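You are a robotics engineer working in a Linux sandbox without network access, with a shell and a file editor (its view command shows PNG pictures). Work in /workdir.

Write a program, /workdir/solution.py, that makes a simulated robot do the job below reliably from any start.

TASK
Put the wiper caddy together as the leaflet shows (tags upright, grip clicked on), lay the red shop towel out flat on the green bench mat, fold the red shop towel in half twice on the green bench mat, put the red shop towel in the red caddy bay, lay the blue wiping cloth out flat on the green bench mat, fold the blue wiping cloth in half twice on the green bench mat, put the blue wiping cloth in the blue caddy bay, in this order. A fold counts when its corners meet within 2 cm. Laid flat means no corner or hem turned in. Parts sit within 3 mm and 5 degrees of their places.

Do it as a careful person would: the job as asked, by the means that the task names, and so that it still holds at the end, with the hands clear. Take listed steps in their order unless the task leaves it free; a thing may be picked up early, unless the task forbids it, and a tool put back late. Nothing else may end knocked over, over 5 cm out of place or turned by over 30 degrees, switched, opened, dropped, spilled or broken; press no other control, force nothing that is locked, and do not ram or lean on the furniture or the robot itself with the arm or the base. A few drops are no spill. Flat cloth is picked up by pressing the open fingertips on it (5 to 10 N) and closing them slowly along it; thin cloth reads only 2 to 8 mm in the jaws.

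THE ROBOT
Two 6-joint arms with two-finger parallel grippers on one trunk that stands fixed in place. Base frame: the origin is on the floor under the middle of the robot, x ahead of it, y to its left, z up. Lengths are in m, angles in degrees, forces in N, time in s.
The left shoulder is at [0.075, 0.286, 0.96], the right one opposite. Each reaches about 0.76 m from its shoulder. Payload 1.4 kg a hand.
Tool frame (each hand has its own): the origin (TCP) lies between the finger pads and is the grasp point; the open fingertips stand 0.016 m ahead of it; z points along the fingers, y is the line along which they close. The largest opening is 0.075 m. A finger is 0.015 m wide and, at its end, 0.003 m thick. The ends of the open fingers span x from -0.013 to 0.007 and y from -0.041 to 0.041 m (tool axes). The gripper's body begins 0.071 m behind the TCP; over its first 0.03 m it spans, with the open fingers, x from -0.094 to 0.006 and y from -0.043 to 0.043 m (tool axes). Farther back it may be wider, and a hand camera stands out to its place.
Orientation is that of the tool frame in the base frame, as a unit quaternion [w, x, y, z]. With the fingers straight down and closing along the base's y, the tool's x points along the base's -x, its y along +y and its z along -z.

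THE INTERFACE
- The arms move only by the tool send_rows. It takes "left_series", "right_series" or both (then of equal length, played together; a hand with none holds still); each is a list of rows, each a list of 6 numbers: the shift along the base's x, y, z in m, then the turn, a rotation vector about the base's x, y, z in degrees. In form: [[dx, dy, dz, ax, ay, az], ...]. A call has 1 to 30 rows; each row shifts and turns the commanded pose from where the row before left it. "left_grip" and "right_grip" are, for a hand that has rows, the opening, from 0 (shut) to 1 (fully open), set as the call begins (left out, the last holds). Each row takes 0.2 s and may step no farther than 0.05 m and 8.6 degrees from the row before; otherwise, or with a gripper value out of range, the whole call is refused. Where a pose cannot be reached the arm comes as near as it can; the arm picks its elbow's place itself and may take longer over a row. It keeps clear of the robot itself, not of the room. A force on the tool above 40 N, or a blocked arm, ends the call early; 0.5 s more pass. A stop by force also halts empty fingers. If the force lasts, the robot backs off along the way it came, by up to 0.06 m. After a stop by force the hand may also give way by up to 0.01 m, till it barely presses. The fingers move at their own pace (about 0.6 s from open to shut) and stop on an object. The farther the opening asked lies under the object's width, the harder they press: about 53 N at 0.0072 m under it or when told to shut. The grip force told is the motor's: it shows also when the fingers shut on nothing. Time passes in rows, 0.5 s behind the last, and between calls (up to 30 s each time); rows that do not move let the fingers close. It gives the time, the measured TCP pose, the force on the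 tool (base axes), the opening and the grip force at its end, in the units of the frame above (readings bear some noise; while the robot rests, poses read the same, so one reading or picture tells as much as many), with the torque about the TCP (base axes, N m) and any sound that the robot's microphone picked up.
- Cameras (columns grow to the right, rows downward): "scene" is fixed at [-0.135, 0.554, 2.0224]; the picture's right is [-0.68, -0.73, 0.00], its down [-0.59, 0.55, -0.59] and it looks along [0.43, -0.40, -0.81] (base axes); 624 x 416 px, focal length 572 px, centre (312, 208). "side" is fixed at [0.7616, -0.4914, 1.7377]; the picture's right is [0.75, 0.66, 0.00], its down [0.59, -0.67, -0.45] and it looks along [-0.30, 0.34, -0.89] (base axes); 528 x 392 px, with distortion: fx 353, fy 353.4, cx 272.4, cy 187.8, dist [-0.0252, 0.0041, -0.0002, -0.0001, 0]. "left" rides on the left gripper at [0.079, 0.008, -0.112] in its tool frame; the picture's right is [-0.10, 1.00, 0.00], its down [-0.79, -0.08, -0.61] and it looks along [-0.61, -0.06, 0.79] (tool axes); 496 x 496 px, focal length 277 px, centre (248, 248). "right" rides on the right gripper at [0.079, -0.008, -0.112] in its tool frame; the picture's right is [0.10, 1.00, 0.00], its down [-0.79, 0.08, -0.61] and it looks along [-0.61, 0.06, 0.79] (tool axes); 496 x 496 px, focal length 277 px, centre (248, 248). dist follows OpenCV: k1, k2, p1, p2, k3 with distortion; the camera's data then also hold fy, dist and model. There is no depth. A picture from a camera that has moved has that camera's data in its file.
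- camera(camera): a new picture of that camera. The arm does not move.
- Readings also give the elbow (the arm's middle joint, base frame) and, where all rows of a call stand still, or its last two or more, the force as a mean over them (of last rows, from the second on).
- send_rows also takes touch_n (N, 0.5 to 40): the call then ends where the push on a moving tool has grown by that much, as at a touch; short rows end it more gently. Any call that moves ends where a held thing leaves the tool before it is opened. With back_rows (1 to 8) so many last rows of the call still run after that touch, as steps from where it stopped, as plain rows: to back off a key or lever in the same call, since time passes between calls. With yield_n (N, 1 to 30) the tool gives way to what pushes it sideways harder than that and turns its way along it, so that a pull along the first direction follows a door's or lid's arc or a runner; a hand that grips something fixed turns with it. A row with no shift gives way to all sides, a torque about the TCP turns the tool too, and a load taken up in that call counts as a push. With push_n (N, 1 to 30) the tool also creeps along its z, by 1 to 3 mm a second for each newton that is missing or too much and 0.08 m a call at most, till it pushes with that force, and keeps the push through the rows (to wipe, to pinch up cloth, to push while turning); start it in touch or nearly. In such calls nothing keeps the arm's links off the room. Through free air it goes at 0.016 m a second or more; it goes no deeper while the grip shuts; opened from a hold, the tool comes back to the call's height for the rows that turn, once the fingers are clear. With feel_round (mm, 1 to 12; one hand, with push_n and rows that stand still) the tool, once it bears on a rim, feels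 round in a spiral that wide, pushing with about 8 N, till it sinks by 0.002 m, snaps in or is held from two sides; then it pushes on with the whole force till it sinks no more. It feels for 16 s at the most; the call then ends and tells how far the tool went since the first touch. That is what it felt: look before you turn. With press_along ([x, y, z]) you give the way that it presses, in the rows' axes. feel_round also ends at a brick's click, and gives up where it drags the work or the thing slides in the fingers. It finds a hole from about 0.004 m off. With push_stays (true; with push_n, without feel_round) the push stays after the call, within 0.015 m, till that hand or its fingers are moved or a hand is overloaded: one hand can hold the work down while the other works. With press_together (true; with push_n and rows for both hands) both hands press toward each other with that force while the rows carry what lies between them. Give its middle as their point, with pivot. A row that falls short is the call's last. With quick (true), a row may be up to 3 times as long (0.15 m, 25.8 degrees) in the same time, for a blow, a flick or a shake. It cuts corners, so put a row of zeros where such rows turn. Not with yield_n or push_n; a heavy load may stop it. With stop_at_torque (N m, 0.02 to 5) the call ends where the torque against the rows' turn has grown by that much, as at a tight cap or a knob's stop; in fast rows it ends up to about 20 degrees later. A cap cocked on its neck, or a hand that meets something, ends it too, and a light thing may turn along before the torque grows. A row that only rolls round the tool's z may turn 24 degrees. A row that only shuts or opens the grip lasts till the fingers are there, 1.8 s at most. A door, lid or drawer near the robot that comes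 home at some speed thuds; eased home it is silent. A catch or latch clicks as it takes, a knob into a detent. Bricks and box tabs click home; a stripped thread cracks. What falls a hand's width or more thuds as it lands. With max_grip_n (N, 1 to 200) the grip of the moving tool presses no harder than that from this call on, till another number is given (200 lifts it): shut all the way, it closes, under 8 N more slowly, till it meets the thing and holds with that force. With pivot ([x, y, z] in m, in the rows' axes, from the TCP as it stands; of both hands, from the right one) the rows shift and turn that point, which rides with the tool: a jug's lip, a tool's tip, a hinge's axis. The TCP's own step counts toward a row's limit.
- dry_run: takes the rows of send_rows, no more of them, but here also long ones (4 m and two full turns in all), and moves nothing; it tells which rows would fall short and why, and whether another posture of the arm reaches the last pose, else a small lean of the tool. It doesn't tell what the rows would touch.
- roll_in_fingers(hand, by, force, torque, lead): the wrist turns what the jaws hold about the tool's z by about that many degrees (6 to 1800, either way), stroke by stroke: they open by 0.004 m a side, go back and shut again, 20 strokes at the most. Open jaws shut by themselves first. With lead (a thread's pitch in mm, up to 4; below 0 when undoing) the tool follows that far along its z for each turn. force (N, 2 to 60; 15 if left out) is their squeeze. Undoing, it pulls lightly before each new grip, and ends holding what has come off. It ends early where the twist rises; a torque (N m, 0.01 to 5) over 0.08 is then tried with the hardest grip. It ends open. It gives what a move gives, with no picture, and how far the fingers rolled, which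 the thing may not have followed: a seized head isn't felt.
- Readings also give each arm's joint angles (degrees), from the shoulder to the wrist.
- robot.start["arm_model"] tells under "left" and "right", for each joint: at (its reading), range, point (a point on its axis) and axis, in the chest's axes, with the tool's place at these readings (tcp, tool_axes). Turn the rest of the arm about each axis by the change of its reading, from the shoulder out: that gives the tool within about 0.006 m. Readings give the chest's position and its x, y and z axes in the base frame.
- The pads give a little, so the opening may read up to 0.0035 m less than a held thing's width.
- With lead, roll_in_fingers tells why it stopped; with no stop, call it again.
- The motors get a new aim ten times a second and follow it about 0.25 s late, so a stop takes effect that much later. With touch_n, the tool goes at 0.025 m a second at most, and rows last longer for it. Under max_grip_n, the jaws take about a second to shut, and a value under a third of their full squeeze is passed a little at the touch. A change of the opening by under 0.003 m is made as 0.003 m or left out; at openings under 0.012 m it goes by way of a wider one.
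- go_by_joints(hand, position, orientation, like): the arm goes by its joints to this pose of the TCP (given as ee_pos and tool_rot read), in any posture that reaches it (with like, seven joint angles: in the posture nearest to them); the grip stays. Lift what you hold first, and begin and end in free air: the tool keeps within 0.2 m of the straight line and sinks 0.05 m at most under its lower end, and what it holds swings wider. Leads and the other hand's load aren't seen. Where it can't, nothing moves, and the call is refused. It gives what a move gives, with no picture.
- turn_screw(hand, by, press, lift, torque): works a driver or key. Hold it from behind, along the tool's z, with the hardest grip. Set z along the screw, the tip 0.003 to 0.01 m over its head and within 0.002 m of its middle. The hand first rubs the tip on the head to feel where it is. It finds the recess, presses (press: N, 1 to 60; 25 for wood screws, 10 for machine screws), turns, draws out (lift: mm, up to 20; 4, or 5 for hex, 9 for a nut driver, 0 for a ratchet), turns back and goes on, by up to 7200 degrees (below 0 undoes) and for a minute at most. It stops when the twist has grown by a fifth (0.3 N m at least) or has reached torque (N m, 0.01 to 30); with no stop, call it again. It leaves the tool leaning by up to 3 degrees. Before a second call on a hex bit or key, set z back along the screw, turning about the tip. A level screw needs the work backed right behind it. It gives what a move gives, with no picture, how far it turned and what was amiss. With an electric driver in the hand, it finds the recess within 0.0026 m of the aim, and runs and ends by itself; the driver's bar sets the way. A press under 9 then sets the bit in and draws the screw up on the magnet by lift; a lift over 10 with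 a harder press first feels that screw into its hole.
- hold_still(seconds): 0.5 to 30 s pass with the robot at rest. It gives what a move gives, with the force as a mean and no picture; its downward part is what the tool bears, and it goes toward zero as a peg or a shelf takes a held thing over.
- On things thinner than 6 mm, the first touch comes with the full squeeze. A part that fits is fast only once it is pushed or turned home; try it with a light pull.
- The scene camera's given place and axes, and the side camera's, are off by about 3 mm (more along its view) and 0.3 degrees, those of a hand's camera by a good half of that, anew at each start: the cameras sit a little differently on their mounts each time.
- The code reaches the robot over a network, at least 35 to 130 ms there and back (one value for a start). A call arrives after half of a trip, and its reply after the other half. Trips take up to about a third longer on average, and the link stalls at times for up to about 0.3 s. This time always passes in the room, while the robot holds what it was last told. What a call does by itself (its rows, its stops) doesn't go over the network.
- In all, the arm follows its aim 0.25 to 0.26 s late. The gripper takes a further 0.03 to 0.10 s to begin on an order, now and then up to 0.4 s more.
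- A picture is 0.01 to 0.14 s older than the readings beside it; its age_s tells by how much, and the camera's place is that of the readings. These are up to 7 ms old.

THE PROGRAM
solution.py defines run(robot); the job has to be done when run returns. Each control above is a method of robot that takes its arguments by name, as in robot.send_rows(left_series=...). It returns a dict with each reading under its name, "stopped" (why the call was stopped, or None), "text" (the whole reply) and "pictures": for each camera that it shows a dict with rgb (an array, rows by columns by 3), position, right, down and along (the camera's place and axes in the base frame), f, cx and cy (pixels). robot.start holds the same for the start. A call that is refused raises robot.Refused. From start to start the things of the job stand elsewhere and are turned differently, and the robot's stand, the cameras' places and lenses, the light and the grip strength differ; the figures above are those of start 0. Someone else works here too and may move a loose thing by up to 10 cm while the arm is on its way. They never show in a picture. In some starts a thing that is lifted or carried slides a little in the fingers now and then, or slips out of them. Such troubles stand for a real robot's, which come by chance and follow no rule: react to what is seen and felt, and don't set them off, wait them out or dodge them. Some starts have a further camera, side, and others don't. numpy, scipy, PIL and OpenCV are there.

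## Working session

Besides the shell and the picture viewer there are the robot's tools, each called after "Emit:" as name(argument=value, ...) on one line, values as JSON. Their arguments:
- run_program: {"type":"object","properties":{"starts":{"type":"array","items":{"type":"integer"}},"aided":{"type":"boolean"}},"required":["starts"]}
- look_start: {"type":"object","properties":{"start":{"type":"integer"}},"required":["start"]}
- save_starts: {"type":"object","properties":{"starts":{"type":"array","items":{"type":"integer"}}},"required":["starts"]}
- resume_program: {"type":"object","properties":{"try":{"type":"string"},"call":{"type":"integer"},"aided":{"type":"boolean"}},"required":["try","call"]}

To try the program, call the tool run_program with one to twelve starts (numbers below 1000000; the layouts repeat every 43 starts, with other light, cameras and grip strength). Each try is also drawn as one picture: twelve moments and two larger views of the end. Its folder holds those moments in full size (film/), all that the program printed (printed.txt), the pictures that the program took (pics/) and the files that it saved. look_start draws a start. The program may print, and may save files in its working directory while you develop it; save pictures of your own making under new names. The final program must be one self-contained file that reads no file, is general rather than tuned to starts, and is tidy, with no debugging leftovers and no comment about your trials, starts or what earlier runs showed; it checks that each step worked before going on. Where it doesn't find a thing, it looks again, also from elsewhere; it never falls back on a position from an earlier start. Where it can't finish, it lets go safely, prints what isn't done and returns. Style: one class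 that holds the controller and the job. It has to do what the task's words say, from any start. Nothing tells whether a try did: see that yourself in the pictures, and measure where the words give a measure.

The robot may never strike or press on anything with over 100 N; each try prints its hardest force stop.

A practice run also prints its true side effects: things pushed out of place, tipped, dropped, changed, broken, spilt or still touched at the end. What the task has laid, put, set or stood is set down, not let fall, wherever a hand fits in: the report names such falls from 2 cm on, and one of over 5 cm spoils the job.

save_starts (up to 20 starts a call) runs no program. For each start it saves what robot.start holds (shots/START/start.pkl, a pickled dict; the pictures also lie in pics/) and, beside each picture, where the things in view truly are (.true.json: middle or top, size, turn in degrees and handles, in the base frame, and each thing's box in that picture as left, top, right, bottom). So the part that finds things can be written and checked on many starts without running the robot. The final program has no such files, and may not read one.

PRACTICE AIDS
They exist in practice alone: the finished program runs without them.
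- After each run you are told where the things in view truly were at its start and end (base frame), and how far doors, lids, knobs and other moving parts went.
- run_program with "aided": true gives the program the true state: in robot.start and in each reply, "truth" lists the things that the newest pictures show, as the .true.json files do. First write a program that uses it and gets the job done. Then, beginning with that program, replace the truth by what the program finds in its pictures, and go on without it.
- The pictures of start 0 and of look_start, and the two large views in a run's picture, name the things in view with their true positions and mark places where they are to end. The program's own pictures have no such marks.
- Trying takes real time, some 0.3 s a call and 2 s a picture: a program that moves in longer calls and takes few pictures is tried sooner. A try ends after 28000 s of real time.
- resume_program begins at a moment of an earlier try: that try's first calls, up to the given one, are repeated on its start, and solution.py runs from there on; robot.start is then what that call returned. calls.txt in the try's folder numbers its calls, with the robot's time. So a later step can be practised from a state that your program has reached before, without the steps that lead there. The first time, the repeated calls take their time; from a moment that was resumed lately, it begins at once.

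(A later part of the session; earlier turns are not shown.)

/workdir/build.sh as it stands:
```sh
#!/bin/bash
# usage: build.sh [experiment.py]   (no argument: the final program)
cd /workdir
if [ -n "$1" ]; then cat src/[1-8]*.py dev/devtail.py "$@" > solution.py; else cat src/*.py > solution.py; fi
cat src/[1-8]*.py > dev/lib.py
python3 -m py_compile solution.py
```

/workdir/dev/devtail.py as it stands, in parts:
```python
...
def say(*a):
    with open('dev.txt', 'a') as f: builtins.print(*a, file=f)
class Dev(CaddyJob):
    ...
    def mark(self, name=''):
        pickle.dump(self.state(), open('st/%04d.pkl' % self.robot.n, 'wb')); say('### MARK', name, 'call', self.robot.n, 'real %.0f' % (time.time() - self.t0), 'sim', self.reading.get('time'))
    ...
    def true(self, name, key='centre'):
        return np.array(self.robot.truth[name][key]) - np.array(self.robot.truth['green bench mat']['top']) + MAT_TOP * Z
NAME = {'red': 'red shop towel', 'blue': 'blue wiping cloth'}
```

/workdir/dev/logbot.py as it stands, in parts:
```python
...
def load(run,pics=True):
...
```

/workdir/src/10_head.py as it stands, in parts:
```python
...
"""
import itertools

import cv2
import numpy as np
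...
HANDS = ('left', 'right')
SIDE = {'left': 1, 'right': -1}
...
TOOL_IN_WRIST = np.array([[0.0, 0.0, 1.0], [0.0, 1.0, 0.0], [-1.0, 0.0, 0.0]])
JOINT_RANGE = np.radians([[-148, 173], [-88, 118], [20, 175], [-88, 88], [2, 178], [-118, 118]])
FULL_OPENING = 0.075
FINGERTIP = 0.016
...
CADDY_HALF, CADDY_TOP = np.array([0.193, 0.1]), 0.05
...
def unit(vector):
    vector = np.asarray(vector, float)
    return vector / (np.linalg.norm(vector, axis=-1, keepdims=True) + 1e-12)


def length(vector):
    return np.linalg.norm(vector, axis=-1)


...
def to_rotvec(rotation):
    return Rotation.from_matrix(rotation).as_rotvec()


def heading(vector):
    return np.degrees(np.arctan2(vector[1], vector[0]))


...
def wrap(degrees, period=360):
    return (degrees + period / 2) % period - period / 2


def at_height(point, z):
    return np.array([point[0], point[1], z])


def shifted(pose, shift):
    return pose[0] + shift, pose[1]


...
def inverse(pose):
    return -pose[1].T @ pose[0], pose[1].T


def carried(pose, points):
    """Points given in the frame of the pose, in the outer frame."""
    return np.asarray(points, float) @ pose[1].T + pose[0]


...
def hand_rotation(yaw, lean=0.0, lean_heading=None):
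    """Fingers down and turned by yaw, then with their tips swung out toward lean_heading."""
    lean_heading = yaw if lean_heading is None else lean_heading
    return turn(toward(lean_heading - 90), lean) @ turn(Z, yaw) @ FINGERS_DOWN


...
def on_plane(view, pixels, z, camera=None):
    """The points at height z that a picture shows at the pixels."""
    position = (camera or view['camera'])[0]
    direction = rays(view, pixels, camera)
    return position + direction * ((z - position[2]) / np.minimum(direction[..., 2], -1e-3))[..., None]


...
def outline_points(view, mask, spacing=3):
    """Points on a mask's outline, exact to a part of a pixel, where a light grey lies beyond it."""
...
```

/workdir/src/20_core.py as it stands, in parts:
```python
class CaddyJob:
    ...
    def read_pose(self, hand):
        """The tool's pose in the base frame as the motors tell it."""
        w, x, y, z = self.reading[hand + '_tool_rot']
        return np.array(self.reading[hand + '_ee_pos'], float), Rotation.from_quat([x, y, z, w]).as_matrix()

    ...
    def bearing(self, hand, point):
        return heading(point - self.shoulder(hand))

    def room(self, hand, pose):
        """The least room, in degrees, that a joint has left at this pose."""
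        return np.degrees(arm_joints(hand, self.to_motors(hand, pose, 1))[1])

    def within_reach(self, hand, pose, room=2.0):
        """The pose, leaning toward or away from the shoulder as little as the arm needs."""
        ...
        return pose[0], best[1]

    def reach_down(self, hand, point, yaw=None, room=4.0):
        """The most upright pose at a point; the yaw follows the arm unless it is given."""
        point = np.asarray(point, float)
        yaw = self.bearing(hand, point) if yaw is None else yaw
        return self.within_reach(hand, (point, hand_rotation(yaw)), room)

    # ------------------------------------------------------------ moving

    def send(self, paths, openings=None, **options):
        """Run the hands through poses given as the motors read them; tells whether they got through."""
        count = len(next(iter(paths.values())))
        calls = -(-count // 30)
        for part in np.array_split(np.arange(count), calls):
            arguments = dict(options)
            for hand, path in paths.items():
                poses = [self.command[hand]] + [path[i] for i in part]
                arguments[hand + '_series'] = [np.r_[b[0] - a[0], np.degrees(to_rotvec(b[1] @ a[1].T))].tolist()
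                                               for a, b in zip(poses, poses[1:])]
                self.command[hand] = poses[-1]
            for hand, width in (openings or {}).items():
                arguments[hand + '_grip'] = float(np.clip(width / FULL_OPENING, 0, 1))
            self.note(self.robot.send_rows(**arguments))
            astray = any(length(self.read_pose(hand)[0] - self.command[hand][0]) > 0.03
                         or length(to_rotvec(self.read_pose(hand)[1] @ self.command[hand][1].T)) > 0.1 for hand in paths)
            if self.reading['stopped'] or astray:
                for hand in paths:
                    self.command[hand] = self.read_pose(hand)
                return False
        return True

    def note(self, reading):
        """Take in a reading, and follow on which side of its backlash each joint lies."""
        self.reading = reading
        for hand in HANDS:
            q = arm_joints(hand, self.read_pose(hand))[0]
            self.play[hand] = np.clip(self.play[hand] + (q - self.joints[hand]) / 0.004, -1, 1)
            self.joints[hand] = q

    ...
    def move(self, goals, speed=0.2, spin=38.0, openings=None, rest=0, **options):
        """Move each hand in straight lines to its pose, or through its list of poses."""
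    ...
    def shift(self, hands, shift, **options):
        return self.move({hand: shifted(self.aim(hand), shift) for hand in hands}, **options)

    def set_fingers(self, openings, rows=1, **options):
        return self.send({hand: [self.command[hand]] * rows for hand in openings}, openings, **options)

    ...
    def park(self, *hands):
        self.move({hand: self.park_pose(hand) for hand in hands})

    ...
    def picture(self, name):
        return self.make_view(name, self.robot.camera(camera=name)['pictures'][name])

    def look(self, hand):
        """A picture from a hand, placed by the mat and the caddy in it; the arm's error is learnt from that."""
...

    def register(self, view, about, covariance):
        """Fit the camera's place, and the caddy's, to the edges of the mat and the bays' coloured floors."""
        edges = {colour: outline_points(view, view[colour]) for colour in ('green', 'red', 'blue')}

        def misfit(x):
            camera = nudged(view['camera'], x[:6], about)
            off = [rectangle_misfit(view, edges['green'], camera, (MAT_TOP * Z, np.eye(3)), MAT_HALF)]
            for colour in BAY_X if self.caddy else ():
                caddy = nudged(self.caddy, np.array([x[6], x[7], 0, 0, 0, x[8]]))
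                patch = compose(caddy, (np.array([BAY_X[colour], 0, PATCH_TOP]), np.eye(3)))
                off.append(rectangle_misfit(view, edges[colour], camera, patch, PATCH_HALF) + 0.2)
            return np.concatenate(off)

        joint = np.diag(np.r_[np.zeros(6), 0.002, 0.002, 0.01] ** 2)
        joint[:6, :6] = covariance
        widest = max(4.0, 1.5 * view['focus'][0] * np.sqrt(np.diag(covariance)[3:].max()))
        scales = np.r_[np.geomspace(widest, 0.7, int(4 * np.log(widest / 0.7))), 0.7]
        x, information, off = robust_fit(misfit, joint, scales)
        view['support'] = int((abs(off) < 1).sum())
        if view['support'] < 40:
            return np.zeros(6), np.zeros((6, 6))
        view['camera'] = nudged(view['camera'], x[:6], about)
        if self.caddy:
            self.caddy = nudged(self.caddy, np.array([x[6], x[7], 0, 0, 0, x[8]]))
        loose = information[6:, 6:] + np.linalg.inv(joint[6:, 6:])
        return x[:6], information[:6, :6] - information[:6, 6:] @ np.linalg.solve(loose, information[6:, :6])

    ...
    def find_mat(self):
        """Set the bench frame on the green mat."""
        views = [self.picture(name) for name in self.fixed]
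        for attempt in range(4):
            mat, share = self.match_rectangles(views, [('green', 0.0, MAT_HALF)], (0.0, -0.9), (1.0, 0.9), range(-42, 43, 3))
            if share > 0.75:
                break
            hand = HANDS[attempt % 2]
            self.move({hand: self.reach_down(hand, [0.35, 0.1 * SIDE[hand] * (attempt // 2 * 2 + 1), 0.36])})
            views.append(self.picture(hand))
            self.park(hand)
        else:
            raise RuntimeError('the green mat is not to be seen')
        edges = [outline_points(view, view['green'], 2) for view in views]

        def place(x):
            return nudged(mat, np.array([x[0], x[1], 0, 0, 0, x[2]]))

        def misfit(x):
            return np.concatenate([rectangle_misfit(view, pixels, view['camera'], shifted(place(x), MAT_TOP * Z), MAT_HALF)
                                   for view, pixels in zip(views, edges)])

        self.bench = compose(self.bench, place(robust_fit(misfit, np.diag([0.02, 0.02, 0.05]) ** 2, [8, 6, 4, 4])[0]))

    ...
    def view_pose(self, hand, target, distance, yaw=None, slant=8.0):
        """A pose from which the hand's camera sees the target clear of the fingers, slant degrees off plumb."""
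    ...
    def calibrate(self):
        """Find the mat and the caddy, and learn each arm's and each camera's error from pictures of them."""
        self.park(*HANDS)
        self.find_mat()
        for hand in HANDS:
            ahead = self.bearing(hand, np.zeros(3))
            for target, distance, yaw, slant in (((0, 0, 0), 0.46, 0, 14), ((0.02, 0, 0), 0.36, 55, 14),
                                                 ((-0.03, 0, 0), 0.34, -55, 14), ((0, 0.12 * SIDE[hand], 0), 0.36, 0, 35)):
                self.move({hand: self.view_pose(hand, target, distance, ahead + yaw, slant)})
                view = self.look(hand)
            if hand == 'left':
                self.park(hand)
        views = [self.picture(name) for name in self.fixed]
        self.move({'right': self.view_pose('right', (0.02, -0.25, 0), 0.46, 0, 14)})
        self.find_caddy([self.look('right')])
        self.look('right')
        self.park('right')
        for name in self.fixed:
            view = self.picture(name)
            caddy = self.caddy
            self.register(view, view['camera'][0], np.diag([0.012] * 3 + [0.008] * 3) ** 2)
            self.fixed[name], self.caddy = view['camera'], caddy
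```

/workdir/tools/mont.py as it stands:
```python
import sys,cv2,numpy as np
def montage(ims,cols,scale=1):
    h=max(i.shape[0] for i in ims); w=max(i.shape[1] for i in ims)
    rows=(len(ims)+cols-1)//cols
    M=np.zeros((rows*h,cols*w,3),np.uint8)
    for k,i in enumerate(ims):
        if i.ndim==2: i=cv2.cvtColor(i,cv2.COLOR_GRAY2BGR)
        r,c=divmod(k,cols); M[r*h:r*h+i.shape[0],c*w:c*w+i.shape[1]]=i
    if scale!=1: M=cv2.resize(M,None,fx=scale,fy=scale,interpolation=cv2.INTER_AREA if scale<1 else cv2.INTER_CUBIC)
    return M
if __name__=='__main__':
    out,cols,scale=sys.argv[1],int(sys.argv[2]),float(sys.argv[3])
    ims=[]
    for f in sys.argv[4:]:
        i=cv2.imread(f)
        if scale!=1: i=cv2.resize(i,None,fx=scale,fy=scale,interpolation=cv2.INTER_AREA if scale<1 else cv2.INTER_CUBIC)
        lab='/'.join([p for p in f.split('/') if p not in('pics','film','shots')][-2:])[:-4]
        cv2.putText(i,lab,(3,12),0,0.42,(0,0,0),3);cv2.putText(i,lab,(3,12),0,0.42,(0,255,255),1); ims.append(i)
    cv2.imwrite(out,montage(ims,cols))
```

Emit:
run_program(starts=[1,2], aided=true)

```text
start 1: the program ran to its end; ended at 86 s after 61 calls; force stops 0; side effects: none; picture: runs/005_start1/film.png
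truly, at the start (base frame, m): divider middle [0.368, -0.459, 0.788], turned -1.0 degrees; red tag middle [0.524, -0.501, 0.781], turned 30.0 degrees; blue tag middle [0.659, -0.488, 0.781], turned -4.0 degrees; carry grip middle [0.763, -0.277, 0.753], turned 112.0 degrees; red shop towel middle [0.36, 0.344, 0.76], its own corners [[0.394, 0.365, 0.741], [0.454, 0.318, 0.752], [0.294, 0.315, 0.741], [0.316, 0.417, 0.741]], 24% lying open; green bench mat top [0.425, 0.0, 0.742], turned -90.0 degrees; red caddy bay top [0.368, -0.305, 0.744], turned -90.0 degrees; blue wiping cloth middle [0.564, 0.319, 0.759], its own corners [[0.501, 0.311, 0.741], [0.533, 0.231, 0.744], [0.567, 0.224, 0.75], [0.559, 0.442, 0.741]], 22% lying open; blue caddy bay top [0.562, -0.305, 0.744], turned -90.0 degrees; divider stand middle [0.368, -0.459, 0.753], turned -1.0 degrees; first tag stand middle [0.524, -0.501, 0.753], turned 30.0 degrees; wiper caddy middle [0.465, -0.301, 0.765], turned -90.0 degrees
truly, at the end (base frame, m): divider middle [0.368, -0.459, 0.788], turned -1.0 degrees; red tag middle [0.524, -0.501, 0.781], turned 30.0 degrees; blue tag middle [0.659, -0.488, 0.781], turned -4.0 degrees; carry grip middle [0.763, -0.277, 0.753], turned 112.0 degrees; red shop towel middle [0.418, 0.109, 0.756], its own corners [[0.502, 0.01, 0.743], [0.495, 0.081, 0.749], [0.394, 0.062, 0.743], [0.393, 0.106, 0.754]], 26% lying open; green bench mat top [0.425, 0.0, 0.742], turned -90.0 degrees; red caddy bay top [0.368, -0.305, 0.744], turned -90.0 degrees; blue wiping cloth middle [0.564, 0.319, 0.759], its own corners [[0.501, 0.311, 0.741], [0.533, 0.231, 0.744], [0.567, 0.224, 0.75], [0.559, 0.442, 0.741]], 22% lying open; blue caddy bay top [0.562, -0.305, 0.744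], turned -90.0 degrees; divider stand middle [0.368, -0.459, 0.753], turned -1.0 degrees; wiper caddy middle [0.465, -0.301, 0.765], turned -90.0 degrees; leaflet middle [0.773, 0.06, 0.873], turned -104.0 degrees; first tag stand middle [0.524, -0.501, 0.753], turned 30.0 degrees

start 2: the program ran to its end; ended at 88 s after 61 calls; force stops 0; side effects: none; picture: runs/005_start2/film.png
truly, at the start (base frame, m): divider middle [0.369, -0.472, 0.788], turned 8.0 degrees; red tag middle [0.52, -0.451, 0.781], turned -5.0 degrees; blue tag middle [0.63, -0.497, 0.781], turned -30.0 degrees; carry grip middle [0.631, -0.025, 0.753], turned 78.0 degrees; red shop towel middle [0.363, 0.287, 0.758], its own corners [[0.396, 0.308, 0.741], [0.455, 0.256, 0.748], [0.286, 0.293, 0.741], [0.32, 0.357, 0.741]], 25% lying open; green bench mat top [0.425, 0.0, 0.742], turned -90.0 degrees; red caddy bay top [0.368, -0.305, 0.744], turned -90.0 degrees; blue wiping cloth middle [0.584, 0.342, 0.76], its own corners [[0.513, 0.322, 0.741], [0.56, 0.25, 0.741], [0.622, 0.306, 0.78], [0.595, 0.464, 0.741]], 24% lying open; blue caddy bay top [0.562, -0.305, 0.744], turned -90.0 degrees; divider stand middle [0.369, -0.472, 0.753], turned 8.0 degrees; wiper caddy middle [0.465, -0.301, 0.765], turned -90.0 degrees; first tag stand middle [0.52, -0.451, 0.753], turned -5.0 degrees; second tag stand middle [0.63, -0.497, 0.753], turned -30.0 degrees
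truly, at the end (base frame, m): divider middle [0.369, -0.472, 0.788], turned 8.0 degrees; red tag middle [0.52, -0.451, 0.781], turned -5.0 degrees; blue tag middle [0.63, -0.497, 0.781], turned -30.0 degrees; carry grip middle [0.631, -0.025, 0.753], turned 78.0 degrees; red shop towel middle [0.435, 0.073, 0.754], its own corners [[0.569, 0.036, 0.744], [0.429, -0.055, 0.743], [0.374, 0.07, 0.743], [0.429, 0.09, 0.743]], 38% lying open; green bench mat top [0.425, 0.0, 0.742], turned -90.0 degrees; red caddy bay top [0.368, -0.305, 0.744], turned -90.0 degrees; blue wiping cloth middle [0.584, 0.342, 0.76], its own corners [[0.513, 0.322, 0.741], [0.56, 0.25, 0.741], [0.622, 0.306, 0.78], [0.595, 0.464, 0.741]], 24% lying open; blue caddy bay top [0.562, -0.305, 0.744], turned -90.0 degrees; divider stand middle [0.369, -0.472, 0.753], turned 8.0 degrees; wiper caddy middle [0.465, -0.301, 0.765], turned -90.0 degrees; first tag stand middle [0.52, -0.451, 0.753], turned -5.0 degrees; second tag stand middle [0.63, -0.497, 0.753], turned -30.0 degrees
```

```bash
cd /workdir; cat runs/005_start1/dev.txt | cut -c1-420
```

```text
1 park 8r 2s t=2 | l [257.1, 439.3, 249.0] e[0.5, 1.6, -1.0] F[-0.1, -0.7, 0.1] op 75.1/0 | r [256.9, -438.5, 250.1] e[0.3, -0.8, 0.1] F[-1.7, 0.6, -1.7] op 75.1/0  
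4 calibrate 10r 2s t=5 | l [-97.4, 69.1, 314.7] e[-1.9, -0.2, 0.1] F[-2.2, 2.1, -1.5] op 75.1/0  
5 look left support 193 innov [-2.1 16.5 -5.8] [ 5.36  2.52 -3.04] 
6 calibrate 8r 1s t=8 | l [11.7, -6.9, 235.5] e[16.8, -12.6, 1.5] F[-3.6, 2.6, -1.8] op 75.1/0  
7 look left support 190 innov [-1.5  1.7 -6.3] [ 1.    0.91 -0.25] 
8 calibrate 15r 2s t=11 | l [-45.3, 12.5, 216.5] e[-0.3, 0.7, -0.8] F[1.6, -1.5, 1.8] op 75.1/0  
9 look left support 202 innov [2.6 0.2 4.4] [ 0.07 -0.45  0.08] 
10 calibrate 8r 1s t=14 | l [-77.5, 171.3, 218.8] e[-1.4, -1.6, 0.0] F[1.8, -0.9, -0.3] op 75.1/0  
11 look left support 214 innov [ 5.1 -2.6 -4.9] [-0.06  0.49 -0.17] 
12 park 11r 2s t=17 | l [-165.8, 434.5, 249.3] e[-1.6, -0.6, -0.4] F[0.9, 0.8, 1.5] op 75.1/0  
13 calibrate 11r 2s t=20 | r [-95.7, -70.7, 314.8] e[-0.7, -0.4, -0.3] F[-1.2, -1.6, -1.8] op 75.1/0  
14 look right support 178 innov [-6.9  6.2  1.9] [ 0.48 -1.75 -1.93] 
15 calibrate 8r 1s t=22 | r [-15.8, -31.8, 235.8] e[-0.2, 0.1, 2.5] F[-3.2, -2.7, -1.7] op 75.1/0  
16 look right support 200 innov [-1.7 -0.1 -2.2] [-0.25  0.19  0.03] 
17 calibrate 15r 2s t=26 | r [-48.0, -5.8, 215.0] e[0.1, 1.7, -2.7] F[-1.0, -0.5, -0.2] op 75.1/0  
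18 look right support 206 innov [-0.1 -0.2 -0.1] [-0.04 -0.26  0.12] 
19 calibrate 8r 1s t=28 | r [-76.5, -169.9, 217.1] e[-0.7, 4.2, -2.1] F[1.3, -0.2, -0.1] op 75.1/0  
20 look right support 215 innov [-1.6 -0.7 -0.2] [ 0.23  0.05 -0.04] 
23 calibrate 6r 1s t=30 | r [-81.7, -250.1, 320.8] e[-1.0, 2.0, -0.2] F[0.7, -0.1, -0.3] op 75.1/0  
24 look right support 141 innov [-1.6  0.8  0.8] [ 0.46 -0.05  0.03] 
25 look right support 330 innov [ 1.5 -0.4 -0.8] [0.32 0.27 0.06] caddy [  40.  -304.5] -0.00
26 park 6r 1s t=33 | r [-160.7, -439.3, 248.3] e[1.9, 0.9, -1.8] F[-0.7, 1.6, -0.5] op 75.1/0  
29 run 1r 1s t=34 | l [-165.6, 434.4, 249.3] e[-1.4, -0.7, -0.4] F[-1.1, 0.1, -0.1] op 75.1/0  
### MARK cal call 29 real 38 sim 33.9
(array([0.4202, 0.0014, 0.74  ]), array([[ 1.   ,  0.003,  0.   ],
       [-0.003,  1.   ,  0.   ],
       [ 0.   ,  0.   ,  1.   ]]))
30 run 5r 1s t=36 | l [-63.7, 345.7, 121.4] e[1.6, 1.3, 1.4] F[-1.4, 0.3, -0.5] op 75.1/0  
31 look left support 75 innov [ 0.9 -4.7  0.8] [-0.5  -0.1  -0.06] caddy [  40.  -304.5] -0.00
32 run 5r 2s t=37 | l [-63.5, 342.1, 41.6] e[1.5, -1.9, 1.8] F[0.6, 0.1, 0.6] op 50.0/0  
33 look left support 31 innov [ 0.1  0.1 -0.4] [-0.06  0.07 -0.08] caddy [  40.  -304.5] -0.00
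34 run 1r 12s t=43 | l [-64.2, 342.8, 40.4] e[0.7, -1.2, 0.5] F[-0.5, 0.5, 0.2] op 3.5/18  
35 look left support 31 innov [-0.3  0.  -0.3] [-0.    0.04  0.04] caddy [  40.  -304.5] -0.00
36 run 16r 11s t=47 | l [4.7, 45.3, 380.8] e[4.4, -4.6, 1.5] F[-2.1, 2.3, -2.4] op 3.5/18  
[[ 0.11   0.011  0.239]
 [ 0.079  0.001  0.32 ]
 [-0.014  0.075  0.221]
 [ 0.03   0.058  0.274]]
39 run 17r 11s t=51 | r [-50.0, -201.0, 199.7] e[-0.2, -0.7, -0.2] F[-0.3, -0.3, 0.8] op 75.1/0  
40 look right support 124 innov [ 0.9 -2.9 -0.5] [-0.36 -0.38 -0.36] caddy [  40.  -304.5] -0.00
[[ 0.11   0.004  0.248]
 [ 0.081 -0.002  0.329]
 [-0.012  0.064  0.226]
 [ 0.035  0.055  0.283]]
41 park 17r 12s t=55 | r [-163.0, -439.2, 248.8] e[-0.7, 0.4, -1.2] F[0.2, -0.1, -0.6] op 75.1/0  
42 run 24r 20s t=60 | l [-0.1, 145.8, 32.1] e[-0.1, -4.4, 2.4] F[-0.6, 0.0, 1.2] op 3.5/18  
43 run 1r 5s t=62 | l [-0.1, 146.7, 31.2] e[-0.1, -3.4, 1.4] F[-0.8, -0.6, 0.9] op 59.7/0  
44 run 3r 3s t=63 | l [-2.1, 148.4, 126.8] e[-2.2, -1.5, -3.7] F[0.3, -0.1, -0.8] op 59.7/0  
45 run 5r 1s t=64 | l [-53.4, 43.3, 285.4] e[-2.4, 1.4, -4.1] F[-1.8, 2.2, -1.3] op 59.7/0  
46 look left support 280 innov [ 3.1 -1.2  2.3] [-0.15 -0.32  0.13] caddy [  39.4 -309.8] 0.30
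[[ 0.077  0.01   0.003]
 [ 0.07   0.081  0.009]
 [-0.031  0.062  0.003]
 [-0.032  0.106  0.014]]
47 run 10r 3s t=67 | l [-99.7, 298.9, 42.5] e[0.8, -0.3, 2.6] F[-0.4, -0.1, 1.0] op 59.7/0  
48 run 10r 2s t=69 | l [-101.4, 297.9, 15.4] e[-0.0, -1.6, 15.9] F[-0.2, 1.0, 1.8] op 59.7/0 {'touch_n': 4} STOP stopped in row 9 (left hand): the force on the tool changed by as much as was asked; the commanded pose now lies on the row's line, as far along as the tool got
    >> ["stopped in row 9 (left hand): the force on the tool changed by as much as was asked; the commanded pose now lies on the row's line, as far along as the tool got"]
49 run 3r 1s t=70 | l [-101.4, 297.9, 15.6] e[-0.1, 0.0, 0.1] F[0.7, -0.1, 0.5] op 59.7/0  
50 run 1r 1s t=71 | l [-102.2, 297.7, 44.9] e[-1.8, -0.3, -1.2] F[0.6, 0.0, -0.6] op 59.7/0  
51 run 3r 1s t=72 | l [-101.3, 298.2, 16.7] e[0.3, 0.7, 1.4] F[-0.4, 0.2, 1.0] op 59.7/0  
52 run 3r 1s t=74 | l [-101.3, 298.0, 15.0] e[0.4, 0.4, 3.6] F[-1.2, -0.2, 4.1] op 59.7/0  
53 run 3r 1s t=75 | l [-101.4, 298.0, 14.6] e[0.3, 0.4, 7.1] F[-1.0, -0.9, 6.6] op 59.7/0  
54 run 3r 1s t=76 | l [-101.4, 297.9, 14.2] e[0.4, 0.3, 10.7] F[0.1, -0.7, 9.8] op 59.7/0  
55 run 3r 1s t=77 | l [-101.1, 298.1, 13.3] e[0.6, 0.6, 13.6] F[-0.8, -0.7, 14.2] op 59.7/0  
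56 run 1r 1s t=78 | l [-100.4, 298.2, 16.1] e[0.4, 0.9, 0.1] F[1.3, -0.3, 0.7] op 59.7/0  
57 run 10r 3s t=80 | l [-100.9, 297.5, 14.4] e[0.5, -0.2, -1.3] F[-0.4, 0.4, 8.4] op 59.9/0 {'push_n': 8} 
58 run 3r 1s t=82 | l [-100.9, 297.5, 14.4] e[0.5, -0.2, -1.3] F[-0.5, 0.4, 8.5] op 59.9/0  
59 run 1r 1s t=82 | l [-102.4, 297.4, 31.8] e[-1.8, -0.2, -14.5] F[-0.4, 0.2, -0.7] op 59.7/0  
60 run 11r 2s t=85 | l [157.9, 297.9, 112.5] e[-65.7, 1.3, -47.2] F[-2.2, -0.6, -1.0] op 59.7/0  STOP None
    >> ['left hand out of reach, approached as far as the arm can: row 8 (row 8: joint 4 at its end (1 is at the shoulder); short by 0.018 m and 0.0 degrees)']
61 run 1r 1s t=86 | l [88.0, 297.2, 111.7] e[-39.9, -1.0, -7.4] F[3.1, 0.5, 1.1] op 59.7/0  STOP None
### MARK end call 61 real 146 sim 85.6
```

```bash
cd /workdir && python3 - <<'E'
import sys; sys.path.insert(0,'dev')
from logbot import load
for s in (1,2):
  L=load(f'runs/005_start{s}',False)
  for n in (4,6,8,36): print(n,L[n][3]['left_joint angles'],L[n][3]['left_ee_pos'],[k for k in L[n][3] if not k.startswith(('left_','right_'))])
E
grep -E "^(6|36|34) " runs/005_start2/dev.txt;  python3 tools/mont.py v/b.png 4 0.95 runs/005_start{1,2}/im/00{33_left,35_left,40_right,46_left}.png
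```

```text
4 [41.1, 15.2, 0.0, 69.2, 80.1, 90.4, 1.4] [0.323, 0.0708, 1.0547] ['stopped', 'text', 'time', "left joints allow a turn about the tool's z of", 'chest position', 'chest axes', 'truth', 'pictures']
6 [35.5, 47.3, 0.0, 36.5, 79.5, 87.9, 53.9] [0.4389, -0.0206, 0.989] ['stopped', 'text', 'time', "left joints allow a turn about the tool's z of", 'chest position', 'chest axes', 'truth', 'pictures']
8 [47.1, 38.3, 0.0, 55.8, 76.9, 88.6, -43.8] [0.3779, -0.0031, 0.9661] ['stopped', 'text', 'time', "left joints allow a turn about the tool's z of", 'chest position', 'chest axes', 'truth', 'pictures']
36 [35.1, 31.0, 0.0, 30.4, 81.1, 88.5, 4.1] [0.4271, 0.0331, 1.1391] ['stopped', 'text', 'time', "left joints allow a turn about the tool's z of", 'chest position', 'chest axes', 'truth', 'pictures']
4 [41.0, 16.1, 0.0, 67.9, 80.8, 90.1, 1.5] [0.3249, 0.0693, 1.0554] ['stopped', 'text', 'time', "left joints allow a turn about the tool's z of", 'chest position', 'chest axes', 'truth', 'pictures']
6 [35.5, 42.2, 0.0, 48.4, 79.7, 88.7, 47.0] [0.4085, 0.0073, 0.9715] ['stopped', 'text', 'time', "left joints allow a turn about the tool's z of", 'chest position', 'chest axes', 'truth', 'pictures']
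8 [46.7, 42.2, 0.0, 52.6, 81.5, 89.2, -51.1] [0.3813, 0.0058, 0.9533] ['stopped', 'text', 'time', "left joints allow a turn about the tool's z of", 'chest position', 'chest axes', 'truth', 'pictures']
36 [34.4, 31.3, 0.0, 33.3, 82.4, 88.8, -3.6] [0.4287, 0.0471, 1.1195] ['stopped', 'text', 'time', "left joints allow a turn about the tool's z of", 'chest position', 'chest axes', 'truth', 'pictures']
6 calibrate 7r 2s t=8 | l [-16.0, 13.0, 234.6] e[-0.8, -0.9, -0.7] F[-3.0, 2.4, -1.1] op 74.9/0  
34 run 1r 14s t=44 | l [-63.0, 285.9, 40.1] e[-0.8, -0.6, 0.5] F[0.4, 0.3, -0.6] op 3.1/16  
36 run 15r 10s t=48 | l [0.2, 50.5, 379.8] e[0.1, 0.4, -0.4] F[2.1, -1.9, 1.7] op 3.1/16  
```

View /workdir/v/b.png

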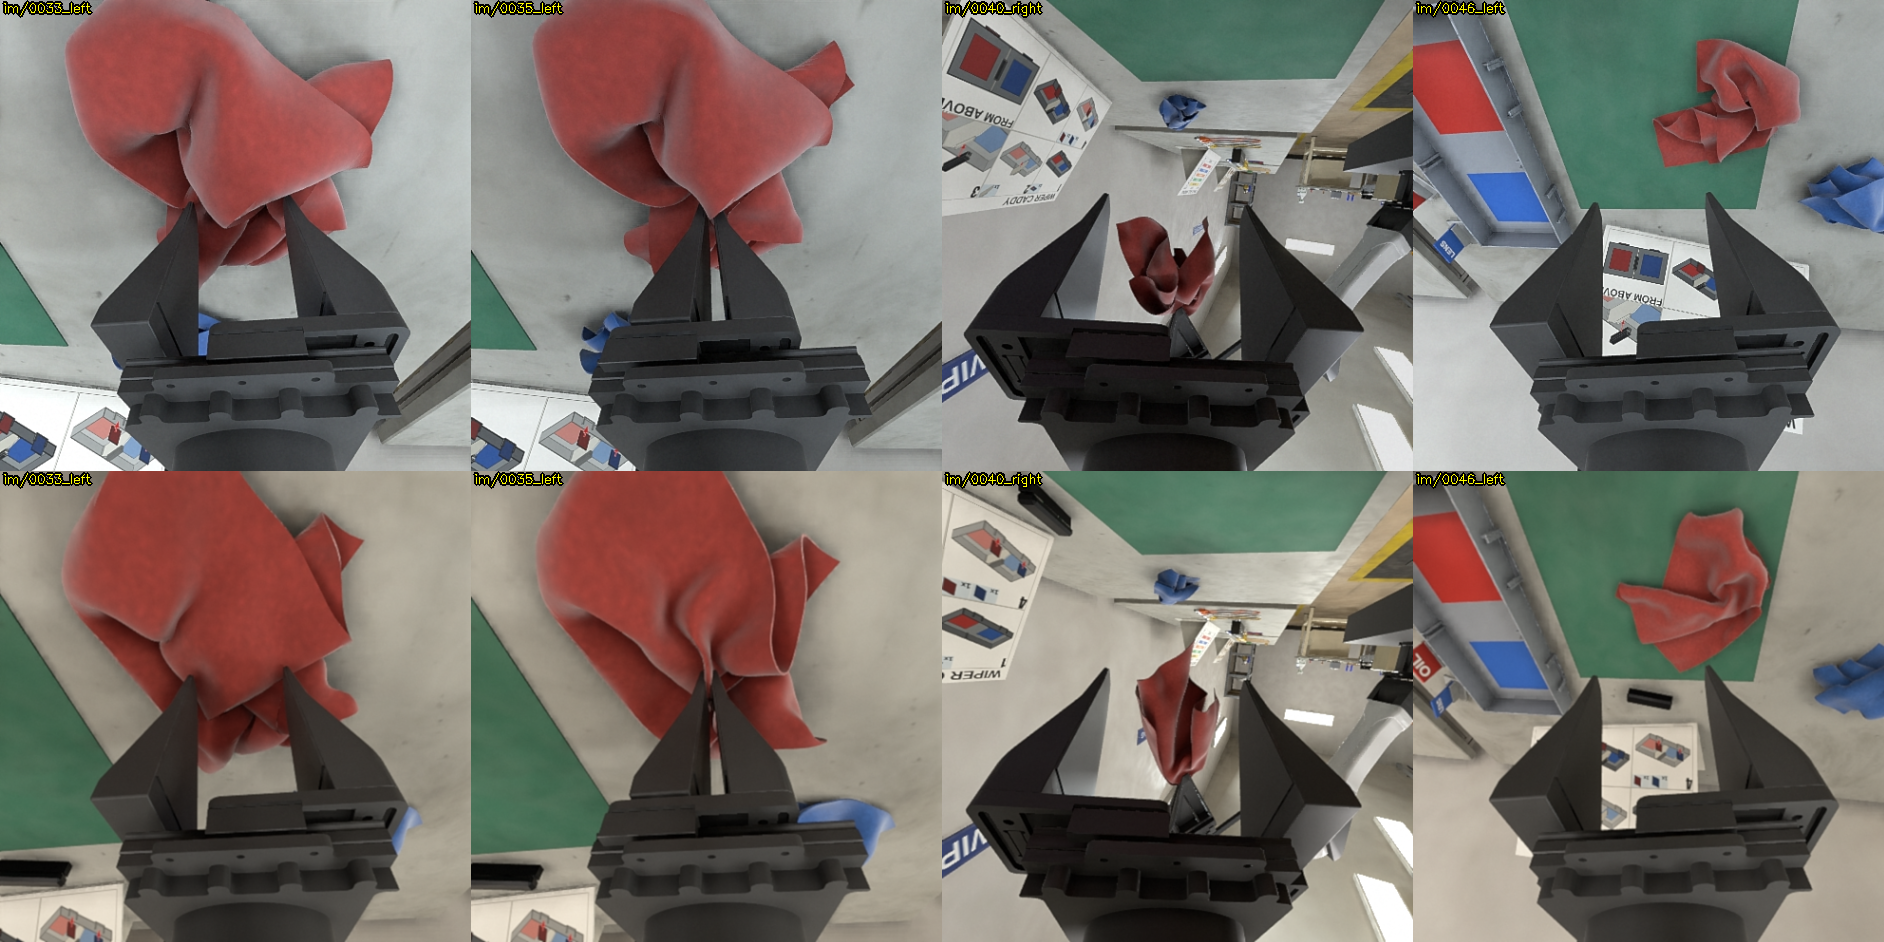

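```bash
cd /workdir && python3 - <<'E'
s=open('src/20_core.py').read()
a=s.index("    def send(self"); b=s.index("    def note(self")
s=s[:a]+'''    def send(self, paths, openings=None, **options):
        """Run the hands through poses given as the motors read them; tells whether they got through."""
        count = len(next(iter(paths.values())))
        for part in np.array_split(np.arange(count), -(-count // 30)):
            poses = {hand: [self.command[hand]] + [path[i] for i in part] for hand, path in paths.items()}
            arguments = dict(options)
            for hand, path in poses.items():
                arguments[hand + '_series'] = [np.r_[b[0] - a[0], np.degrees(to_rotvec(b[1] @ a[1].T))].tolist()
                                               for a, b in zip(path, path[1:])]
            for hand, width in (openings or {}).items():
                arguments[hand + '_grip'] = float(np.clip(width / FULL_OPENING, 0, 1))
            self.note(self.robot.send_rows(**arguments))
            short = re.search(r'\\brows? (\\d+)', self.reading['text'])
            for hand, path in poses.items():
                if self.reading['stopped']:
                    self.command[hand] = self.read_pose(hand)
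                else:
                    self.command[hand] = path[min(int(short.group(1)), len(part))] if short else path[-1]
            if self.reading['stopped'] or short:
                return False
        return True

'''+s[b:]
s=s.replace('''        edges = {colour: outline_points(view, view[colour]) for colour in ('green', 'red', 'blue')}

''','''        edges = {colour: self.open_edges(view, colour) for colour in ('green', 'red', 'blue')}

''')
s=s.replace('''    def register(self''','''    def open_edges(self, view, colour):
        """The outline points of a colour that the caddy's walls do not cause."""
        pixels = outline_points(view, view[colour])
        if self.caddy is None:
            return pixels
        at_rim = carried(inverse(self.caddy), on_plane(view, pixels, CADDY_TOP))[:, :2]
        outside = (abs(at_rim) - CADDY_HALF).max(1)
        return pixels[outside > 0.015] if colour == 'green' else pixels[outside < -0.012]

    def register(self''')
s=s.replace('''    # ------------------------------------------------------------ moving
''','''    def tips_at(self, hand, point, yaw, room=4.0, either_way=True):
        """The most upright pose with both fingertips level at a point, closing across the yaw; None if out of reach."""
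        yaws = sorted([yaw, yaw + 180], key=lambda y: abs(wrap(y - self.bearing(hand, point)))) if either_way else [yaw]
        for lean, yaw in itertools.product(sorted(range(-30, 61, 3), key=abs), yaws):
            rotation = hand_rotation(yaw, lean)
            pose = point - FINGERTIP * rotation[:, 2], rotation
            if abs(wrap(yaw - self.bearing(hand, point))) < 115 and self.room(hand, pose) > room:
                return pose
        return None

    def tips(self, hand):
        return carried(self.pose(hand), FINGERTIP * Z)

    def tips_pose(self, hand, point, rotation):
        """A pose with the fingertips at a point, as near the rotation as the arm can reach."""
        for _ in range(2):
            rotation = self.within_reach(hand, (point - FINGERTIP * rotation[:, 2], rotation), 3.0)[1]
        return point - FINGERTIP * rotation[:, 2], rotation

    # ------------------------------------------------------------ moving
''')
s=s.replace("        views = [self.picture(name) for name in self.fixed]\n        self.move({'right'","        self.move({'right'")
open('src/20_core.py','w').write(s)
s=open('src/10_head.py').read()
s=s.replace("import itertools\n","import itertools\nimport re\n").replace("[20, 175]","[30, 175]")
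open('src/10_head.py','w').write(s)
E
cat > exp/e2.py <<'E'
def pinch(j,G,w=0.035,z=0.002):
    P={h:j.tips_at(h,at_height(p,z),yaw) for h,(p,yaw) in G.items()}
    j.move({h:[shifted(P[h],0.09*Z),shifted(P[h],0.02*Z)] for h in P},openings={h:w for h in P})
    j.move({h:shifted(P[h],-0.007*Z) for h in P},speed=0.06)
    for h in P: j.picture(h)
    j.set_fingers({h:0 for h in P})
    j.shift(P,0.04*Z,speed=0.1)
    for h in P: j.picture(h)
def top(j,h='left',y=0.05):
    j.move({h:j.view_pose(h,[0,y,0],0.45,0)}); j.look(h); C=j.true(j.nm,'own_corners'); say(j.robot.n,'TOP',C.tolist(),j.robot.truth[j.nm]['lies_open']); return C
def run(robot):
    j=Dev(robot); j.calibrate(); j.set_fingers({'left':0.075}); j.mark('cal')
    s=int(os.getcwd().split('start')[-1]); col='red' if s in(1,19) else 'blue'; j.nm=NAME[col]
    c=j.true(j.nm); C=j.true(j.nm,'own_corners'); h='left'; k=np.argmax(length(C-c)); d=unit(at_height(c-C[k],0))
    p=C[k]+0.02*d
    yaw=heading(d)
    if j.tips_at(h,p,yaw) is None: yaw=j.bearing(h,p)
    pinch(j,{h:(p,yaw)},z=0)
    j.move({h:[j.reach_down(h,at_height(c,0.42)),j.reach_down(h,[0,0.05,0.46])]})
    j.move({'right':j.within_reach('right',(np.array([-0.05,-0.2,0.30]),hand_rotation(70,75)))}); j.look('right'); say(k,j.tips(h),j.true(j.nm,'own_corners').tolist())
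    j.park('right')
    j.move({h:[j.reach_down(h,[0.03,-0.12,0.40]),j.reach_down(h,[-0.08,0.26,0.03])]},speed=0.15)
    j.set_fingers({h:0.05}); j.shift([h],0.1*Z); C=top(j); j.mark('laid')
    for rep in range(2):
        i=max(range(4),key=lambda i:abs(C[i][1]-C[(i+1)%4][1])-0.3*(C[i][0]+C[(i+1)%4][0])); a,b=sorted([i,(i+1)%4],key=lambda i:-C[i][1]); c=j.true(j.nm)
        G={}
        for h,k in zip(HANDS,(a,b)):
            d=unit(at_height(c-C[k],0)); G[h]=(C[k]+0.02*d,j.bearing(h,C[k])+np.clip(wrap(heading(d)-j.bearing(h,C[k]),180),-50,50))
        say('pair',a,b,G)
        pinch(j,G)
        def both(x,z,w,lean=0): return {h:j.tips_pose(h,np.array([x,SIDE[h]*w/2,z]),hand_rotation(-SIDE[h]*35,lean)) for h in HANDS}
        j.move(both(0,0.33,0.18))
        for w in (0.20,0.22,0.24):
            j.move(both(0,0.33,w),rest=2); j.picture('side'); say(w,j.true(j.nm,'own_corners').tolist())
        j.picture('scene')
        j.move(both(0.15,0.30,0.22))
        W=[both(0.12,0.24,0.22),both(-0.13,0.012,0.22)]
        j.move({h:[w[h] for w in W] for h in HANDS},speed=0.15)
        j.set_fingers({h:0.04 for h in HANDS}); j.shift(HANDS,0.08*Z); j.park('right'); C=top(j,y=0); j.mark('flat')
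E
./build.sh exp/e2.py
```

```text
(no output)
```

Emit:
run_program(starts=[0,1,19,25], aided=true)

```text
start 0: the program ran to its end; ended at 121 s after 88 calls; force stops 0; side effects: none; picture: runs/006_start0/film.png
truly, at the start (base frame, m): divider middle [0.343, -0.488, 0.788], turned -26.0 degrees; red tag middle [0.505, -0.484, 0.781], turned -14.0 degrees; blue tag middle [0.684, -0.457, 0.781], turned 1.0 degrees; carry grip middle [0.725, -0.234, 0.753], turned 82.0 degrees; red shop towel middle [0.385, 0.367, 0.757], its own corners [[0.421, 0.393, 0.741], [0.484, 0.347, 0.751], [0.322, 0.344, 0.741], [0.343, 0.448, 0.748]], 26% lying open; green bench mat top [0.425, 0.0, 0.742], turned -90.0 degrees; red caddy bay top [0.368, -0.305, 0.744], turned -90.0 degrees; blue wiping cloth middle [0.598, 0.36, 0.759], its own corners [[0.52, 0.364, 0.741], [0.518, 0.301, 0.741], [0.587, 0.279, 0.753], [0.63, 0.467, 0.741]], 23% lying open; blue caddy bay top [0.562, -0.305, 0.744], turned -90.0 degrees; divider stand middle [0.343, -0.488, 0.753], turned -26.0 degrees; first tag stand middle [0.505, -0.484, 0.753], turned -14.0 degrees; wiper caddy middle [0.465, -0.301, 0.765], turned -90.0 degrees
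truly, at the end (base frame, m): divider middle [0.343, -0.488, 0.788], turned -26.0 degrees; red tag middle [0.505, -0.484, 0.781], turned -14.0 degrees; blue tag middle [0.684, -0.457, 0.781], turned 1.0 degrees; carry grip middle [0.725, -0.234, 0.753], turned 82.0 degrees; red shop towel middle [0.385, 0.367, 0.757], its own corners [[0.421, 0.393, 0.741], [0.484, 0.347, 0.751], [0.322, 0.344, 0.741], [0.343, 0.448, 0.748]], 26% lying open; green bench mat top [0.425, 0.0, 0.742], turned -90.0 degrees; red caddy bay top [0.368, -0.305, 0.744], turned -90.0 degrees; blue wiping cloth middle [0.418, 0.142, 0.753], its own corners [[0.27, 0.114, 0.749], [0.437, 0.078, 0.743], [0.576, 0.195, 0.741], [0.483, 0.185, 0.747]], 33% lying open; blue caddy bay top [0.562, -0.305, 0.744], turned -90.0 degrees; divider stand middle [0.343, -0.488, 0.753], turned -26.0 degrees; first tag stand middle [0.505, -0.484, 0.753], turned -14.0 degrees; wiper caddy middle [0.465, -0.301, 0.765], turned -90.0 degrees; leaflet middle [0.744, 0.055, 0.873], turned -86.0 degrees

start 1: the program ran to its end; ended at 113 s after 88 calls; force stops 0; side effects: none; picture: runs/006_start1/film.png
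truly, at the start (base frame, m): divider middle [0.368, -0.459, 0.788], turned -1.0 degrees; red tag middle [0.524, -0.501, 0.781], turned 30.0 degrees; blue tag middle [0.659, -0.488, 0.781], turned -4.0 degrees; carry grip middle [0.763, -0.277, 0.753], turned 112.0 degrees; red shop towel middle [0.36, 0.344, 0.76], its own corners [[0.394, 0.365, 0.741], [0.454, 0.318, 0.752], [0.294, 0.315, 0.741], [0.316, 0.417, 0.741]], 24% lying open; green bench mat top [0.425, 0.0, 0.742], turned -90.0 degrees; red caddy bay top [0.368, -0.305, 0.744], turned -90.0 degrees; blue wiping cloth middle [0.564, 0.319, 0.759], its own corners [[0.501, 0.311, 0.741], [0.533, 0.231, 0.744], [0.567, 0.224, 0.75], [0.559, 0.442, 0.741]], 22% lying open; blue caddy bay top [0.562, -0.305, 0.744], turned -90.0 degrees; divider stand middle [0.368, -0.459, 0.753], turned -1.0 degrees; first tag stand middle [0.524, -0.501, 0.753], turned 30.0 degrees; wiper caddy middle [0.465, -0.301, 0.765], turned -90.0 degrees
truly, at the end (base frame, m): divider middle [0.368, -0.459, 0.788], turned -1.0 degrees; red tag middle [0.524, -0.501, 0.781], turned 30.0 degrees; blue tag middle [0.659, -0.488, 0.781], turned -4.0 degrees; carry grip middle [0.763, -0.277, 0.753], turned 112.0 degrees; red shop towel middle [0.407, 0.012, 0.748], its own corners [[0.501, 0.01, 0.744], [0.278, 0.106, 0.765], [0.288, -0.119, 0.745], [0.537, -0.099, 0.743]], 69% lying open; green bench mat top [0.425, 0.0, 0.742], turned -90.0 degrees; red caddy bay top [0.368, -0.305, 0.744], turned -90.0 degrees; blue wiping cloth middle [0.564, 0.319, 0.759], its own corners [[0.501, 0.311, 0.741], [0.533, 0.231, 0.744], [0.567, 0.224, 0.75], [0.559, 0.442, 0.741]], 22% lying open; blue caddy bay top [0.562, -0.305,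 0.744], turned -90.0 degrees; divider stand middle [0.368, -0.459, 0.753], turned -1.0 degrees; wiper caddy middle [0.465, -0.301, 0.765], turned -90.0 degrees; first tag stand middle [0.524, -0.501, 0.753], turned 30.0 degrees

start 19: the program ran to its end; ended at 116 s after 88 calls; force stops 0; side effects: none; picture: runs/006_start19/film.png
truly, at the start (base frame, m): divider middle [0.359, -0.495, 0.788], turned -15.0 degrees; red tag middle [0.511, -0.503, 0.781], turned 9.0 degrees; blue tag middle [0.621, -0.5, 0.781], turned -18.0 degrees; carry grip middle [0.723, -0.252, 0.753], turned 149.0 degrees; red shop towel middle [0.368, 0.379, 0.76], its own corners [[0.397, 0.371, 0.741], [0.423, 0.304, 0.751], [0.291, 0.421, 0.741], [0.366, 0.458, 0.741]], 23% lying open; green bench mat top [0.425, 0.0, 0.742], turned -90.0 degrees; red caddy bay top [0.368, -0.305, 0.744], turned -90.0 degrees; blue wiping cloth middle [0.607, 0.29, 0.761], its own corners [[0.536, 0.251, 0.741], [0.594, 0.199, 0.741], [0.589, 0.2, 0.749], [0.591, 0.415, 0.741]], 25% lying open; blue caddy bay top [0.562, -0.305, 0.744], turned -90.0 degrees; divider stand middle [0.359, -0.495, 0.753], turned -15.0 degrees; first tag stand middle [0.511, -0.503, 0.753], turned 9.0 degrees; wiper caddy middle [0.465, -0.301, 0.765], turned -90.0 degrees; second tag stand middle [0.621, -0.5, 0.753], turned -18.0 degrees; leaflet middle [0.753, 0.069, 0.873], turned -98.0 degrees
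truly, at the end (base frame, m): divider middle [0.359, -0.495, 0.788], turned -15.0 degrees; red tag middle [0.511, -0.503, 0.781], turned 9.0 degrees; blue tag middle [0.621, -0.5, 0.781], turned -18.0 degrees; carry grip middle [0.723, -0.252, 0.753], turned 149.0 degrees; red shop towel middle [0.364, 0.181, 0.752], its own corners [[0.262, 0.169, 0.747], [0.356, 0.25, 0.786], [0.266, 0.087, 0.743], [0.479, 0.111, 0.779]], 40% lying open; green bench mat top [0.425, 0.0, 0.742], turned -90.0 degrees; red caddy bay top [0.368, -0.305, 0.744], turned -90.0 degrees; blue wiping cloth middle [0.607, 0.29, 0.761], its own corners [[0.536, 0.251, 0.741], [0.594, 0.199, 0.741], [0.589, 0.2, 0.749], [0.591, 0.415, 0.741]], 25% lying open; blue caddy bay top [0.562, -0.305, 0.744], turned -90.0 degrees; divider stand middle [0.359, -0.495, 0.753], turned -15.0 degrees; wiper caddy middle [0.465, -0.301, 0.765], turned -90.0 degrees; first tag stand middle [0.511, -0.503, 0.753], turned 9.0 degrees; second tag stand middle [0.621, -0.5, 0.753], turned -18.0 degrees

start 25: the program ran to its end; ended at 129 s after 88 calls; force stops 0; side effects: none; picture: runs/006_start25/film.png
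truly, at the start (base frame, m): divider middle [0.299, -0.62, 0.788], turned -2.0 degrees; red tag middle [0.466, -0.648, 0.781], turned 16.0 degrees; blue tag middle [0.569, -0.656, 0.781], turned -9.0 degrees; carry grip middle [0.683, -0.477, 0.753], turned -32.0 degrees; red shop towel middle [0.307, 0.226, 0.758], its own corners [[0.351, 0.25, 0.741], [0.395, 0.189, 0.747], [0.206, 0.239, 0.741], [0.276, 0.302, 0.743]], 25% lying open; green bench mat top [0.375, -0.15, 0.742], turned -90.0 degrees; red caddy bay top [0.318, -0.455, 0.744], turned -90.0 degrees; blue wiping cloth middle [0.528, 0.186, 0.758], its own corners [[0.465, 0.168, 0.741], [0.54, 0.091, 0.742], [0.527, 0.085, 0.759], [0.496, 0.288, 0.741]], 23% lying open; blue caddy bay top [0.512, -0.455, 0.744], turned -90.0 degrees; divider stand middle [0.299, -0.62, 0.753], turned -2.0 degrees; wiper caddy middle [0.415, -0.451, 0.765], turned -90.0 degrees; first tag stand middle [0.466, -0.648, 0.753], turned 16.0 degrees
truly, at the end (base frame, m): divider middle [0.299, -0.62, 0.788], turned -2.0 degrees; red tag middle [0.466, -0.648, 0.781], turned 16.0 degrees; blue tag middle [0.569, -0.656, 0.781], turned -9.0 degrees; carry grip middle [0.683, -0.477, 0.753], turned -32.0 degrees; red shop towel middle [0.307, 0.226, 0.758], its own corners [[0.351, 0.25, 0.741], [0.395, 0.189, 0.747], [0.206, 0.239, 0.741], [0.276, 0.302, 0.743]], 25% lying open; green bench mat top [0.375, -0.15, 0.742], turned -90.0 degrees; red caddy bay top [0.318, -0.455, 0.744], turned -90.0 degrees; blue wiping cloth middle [0.293, -0.136, 0.752], its own corners [[0.248, -0.26, 0.771], [0.437, -0.159, 0.743], [0.322, -0.114, 0.751], [0.257, -0.04, 0.743]], 42% lying open; blue caddy bay top [0.512, -0.455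, 0.744], turned -90.0 degrees; wiper caddy middle [0.415, -0.451, 0.765], turned -90.0 degrees; divider stand middle [0.299, -0.62, 0.753], turned -2.0 degrees; first tag stand middle [0.466, -0.648, 0.753], turned 16.0 degrees; second tag stand middle [0.569, -0.656, 0.753], turned -9.0 degrees
```

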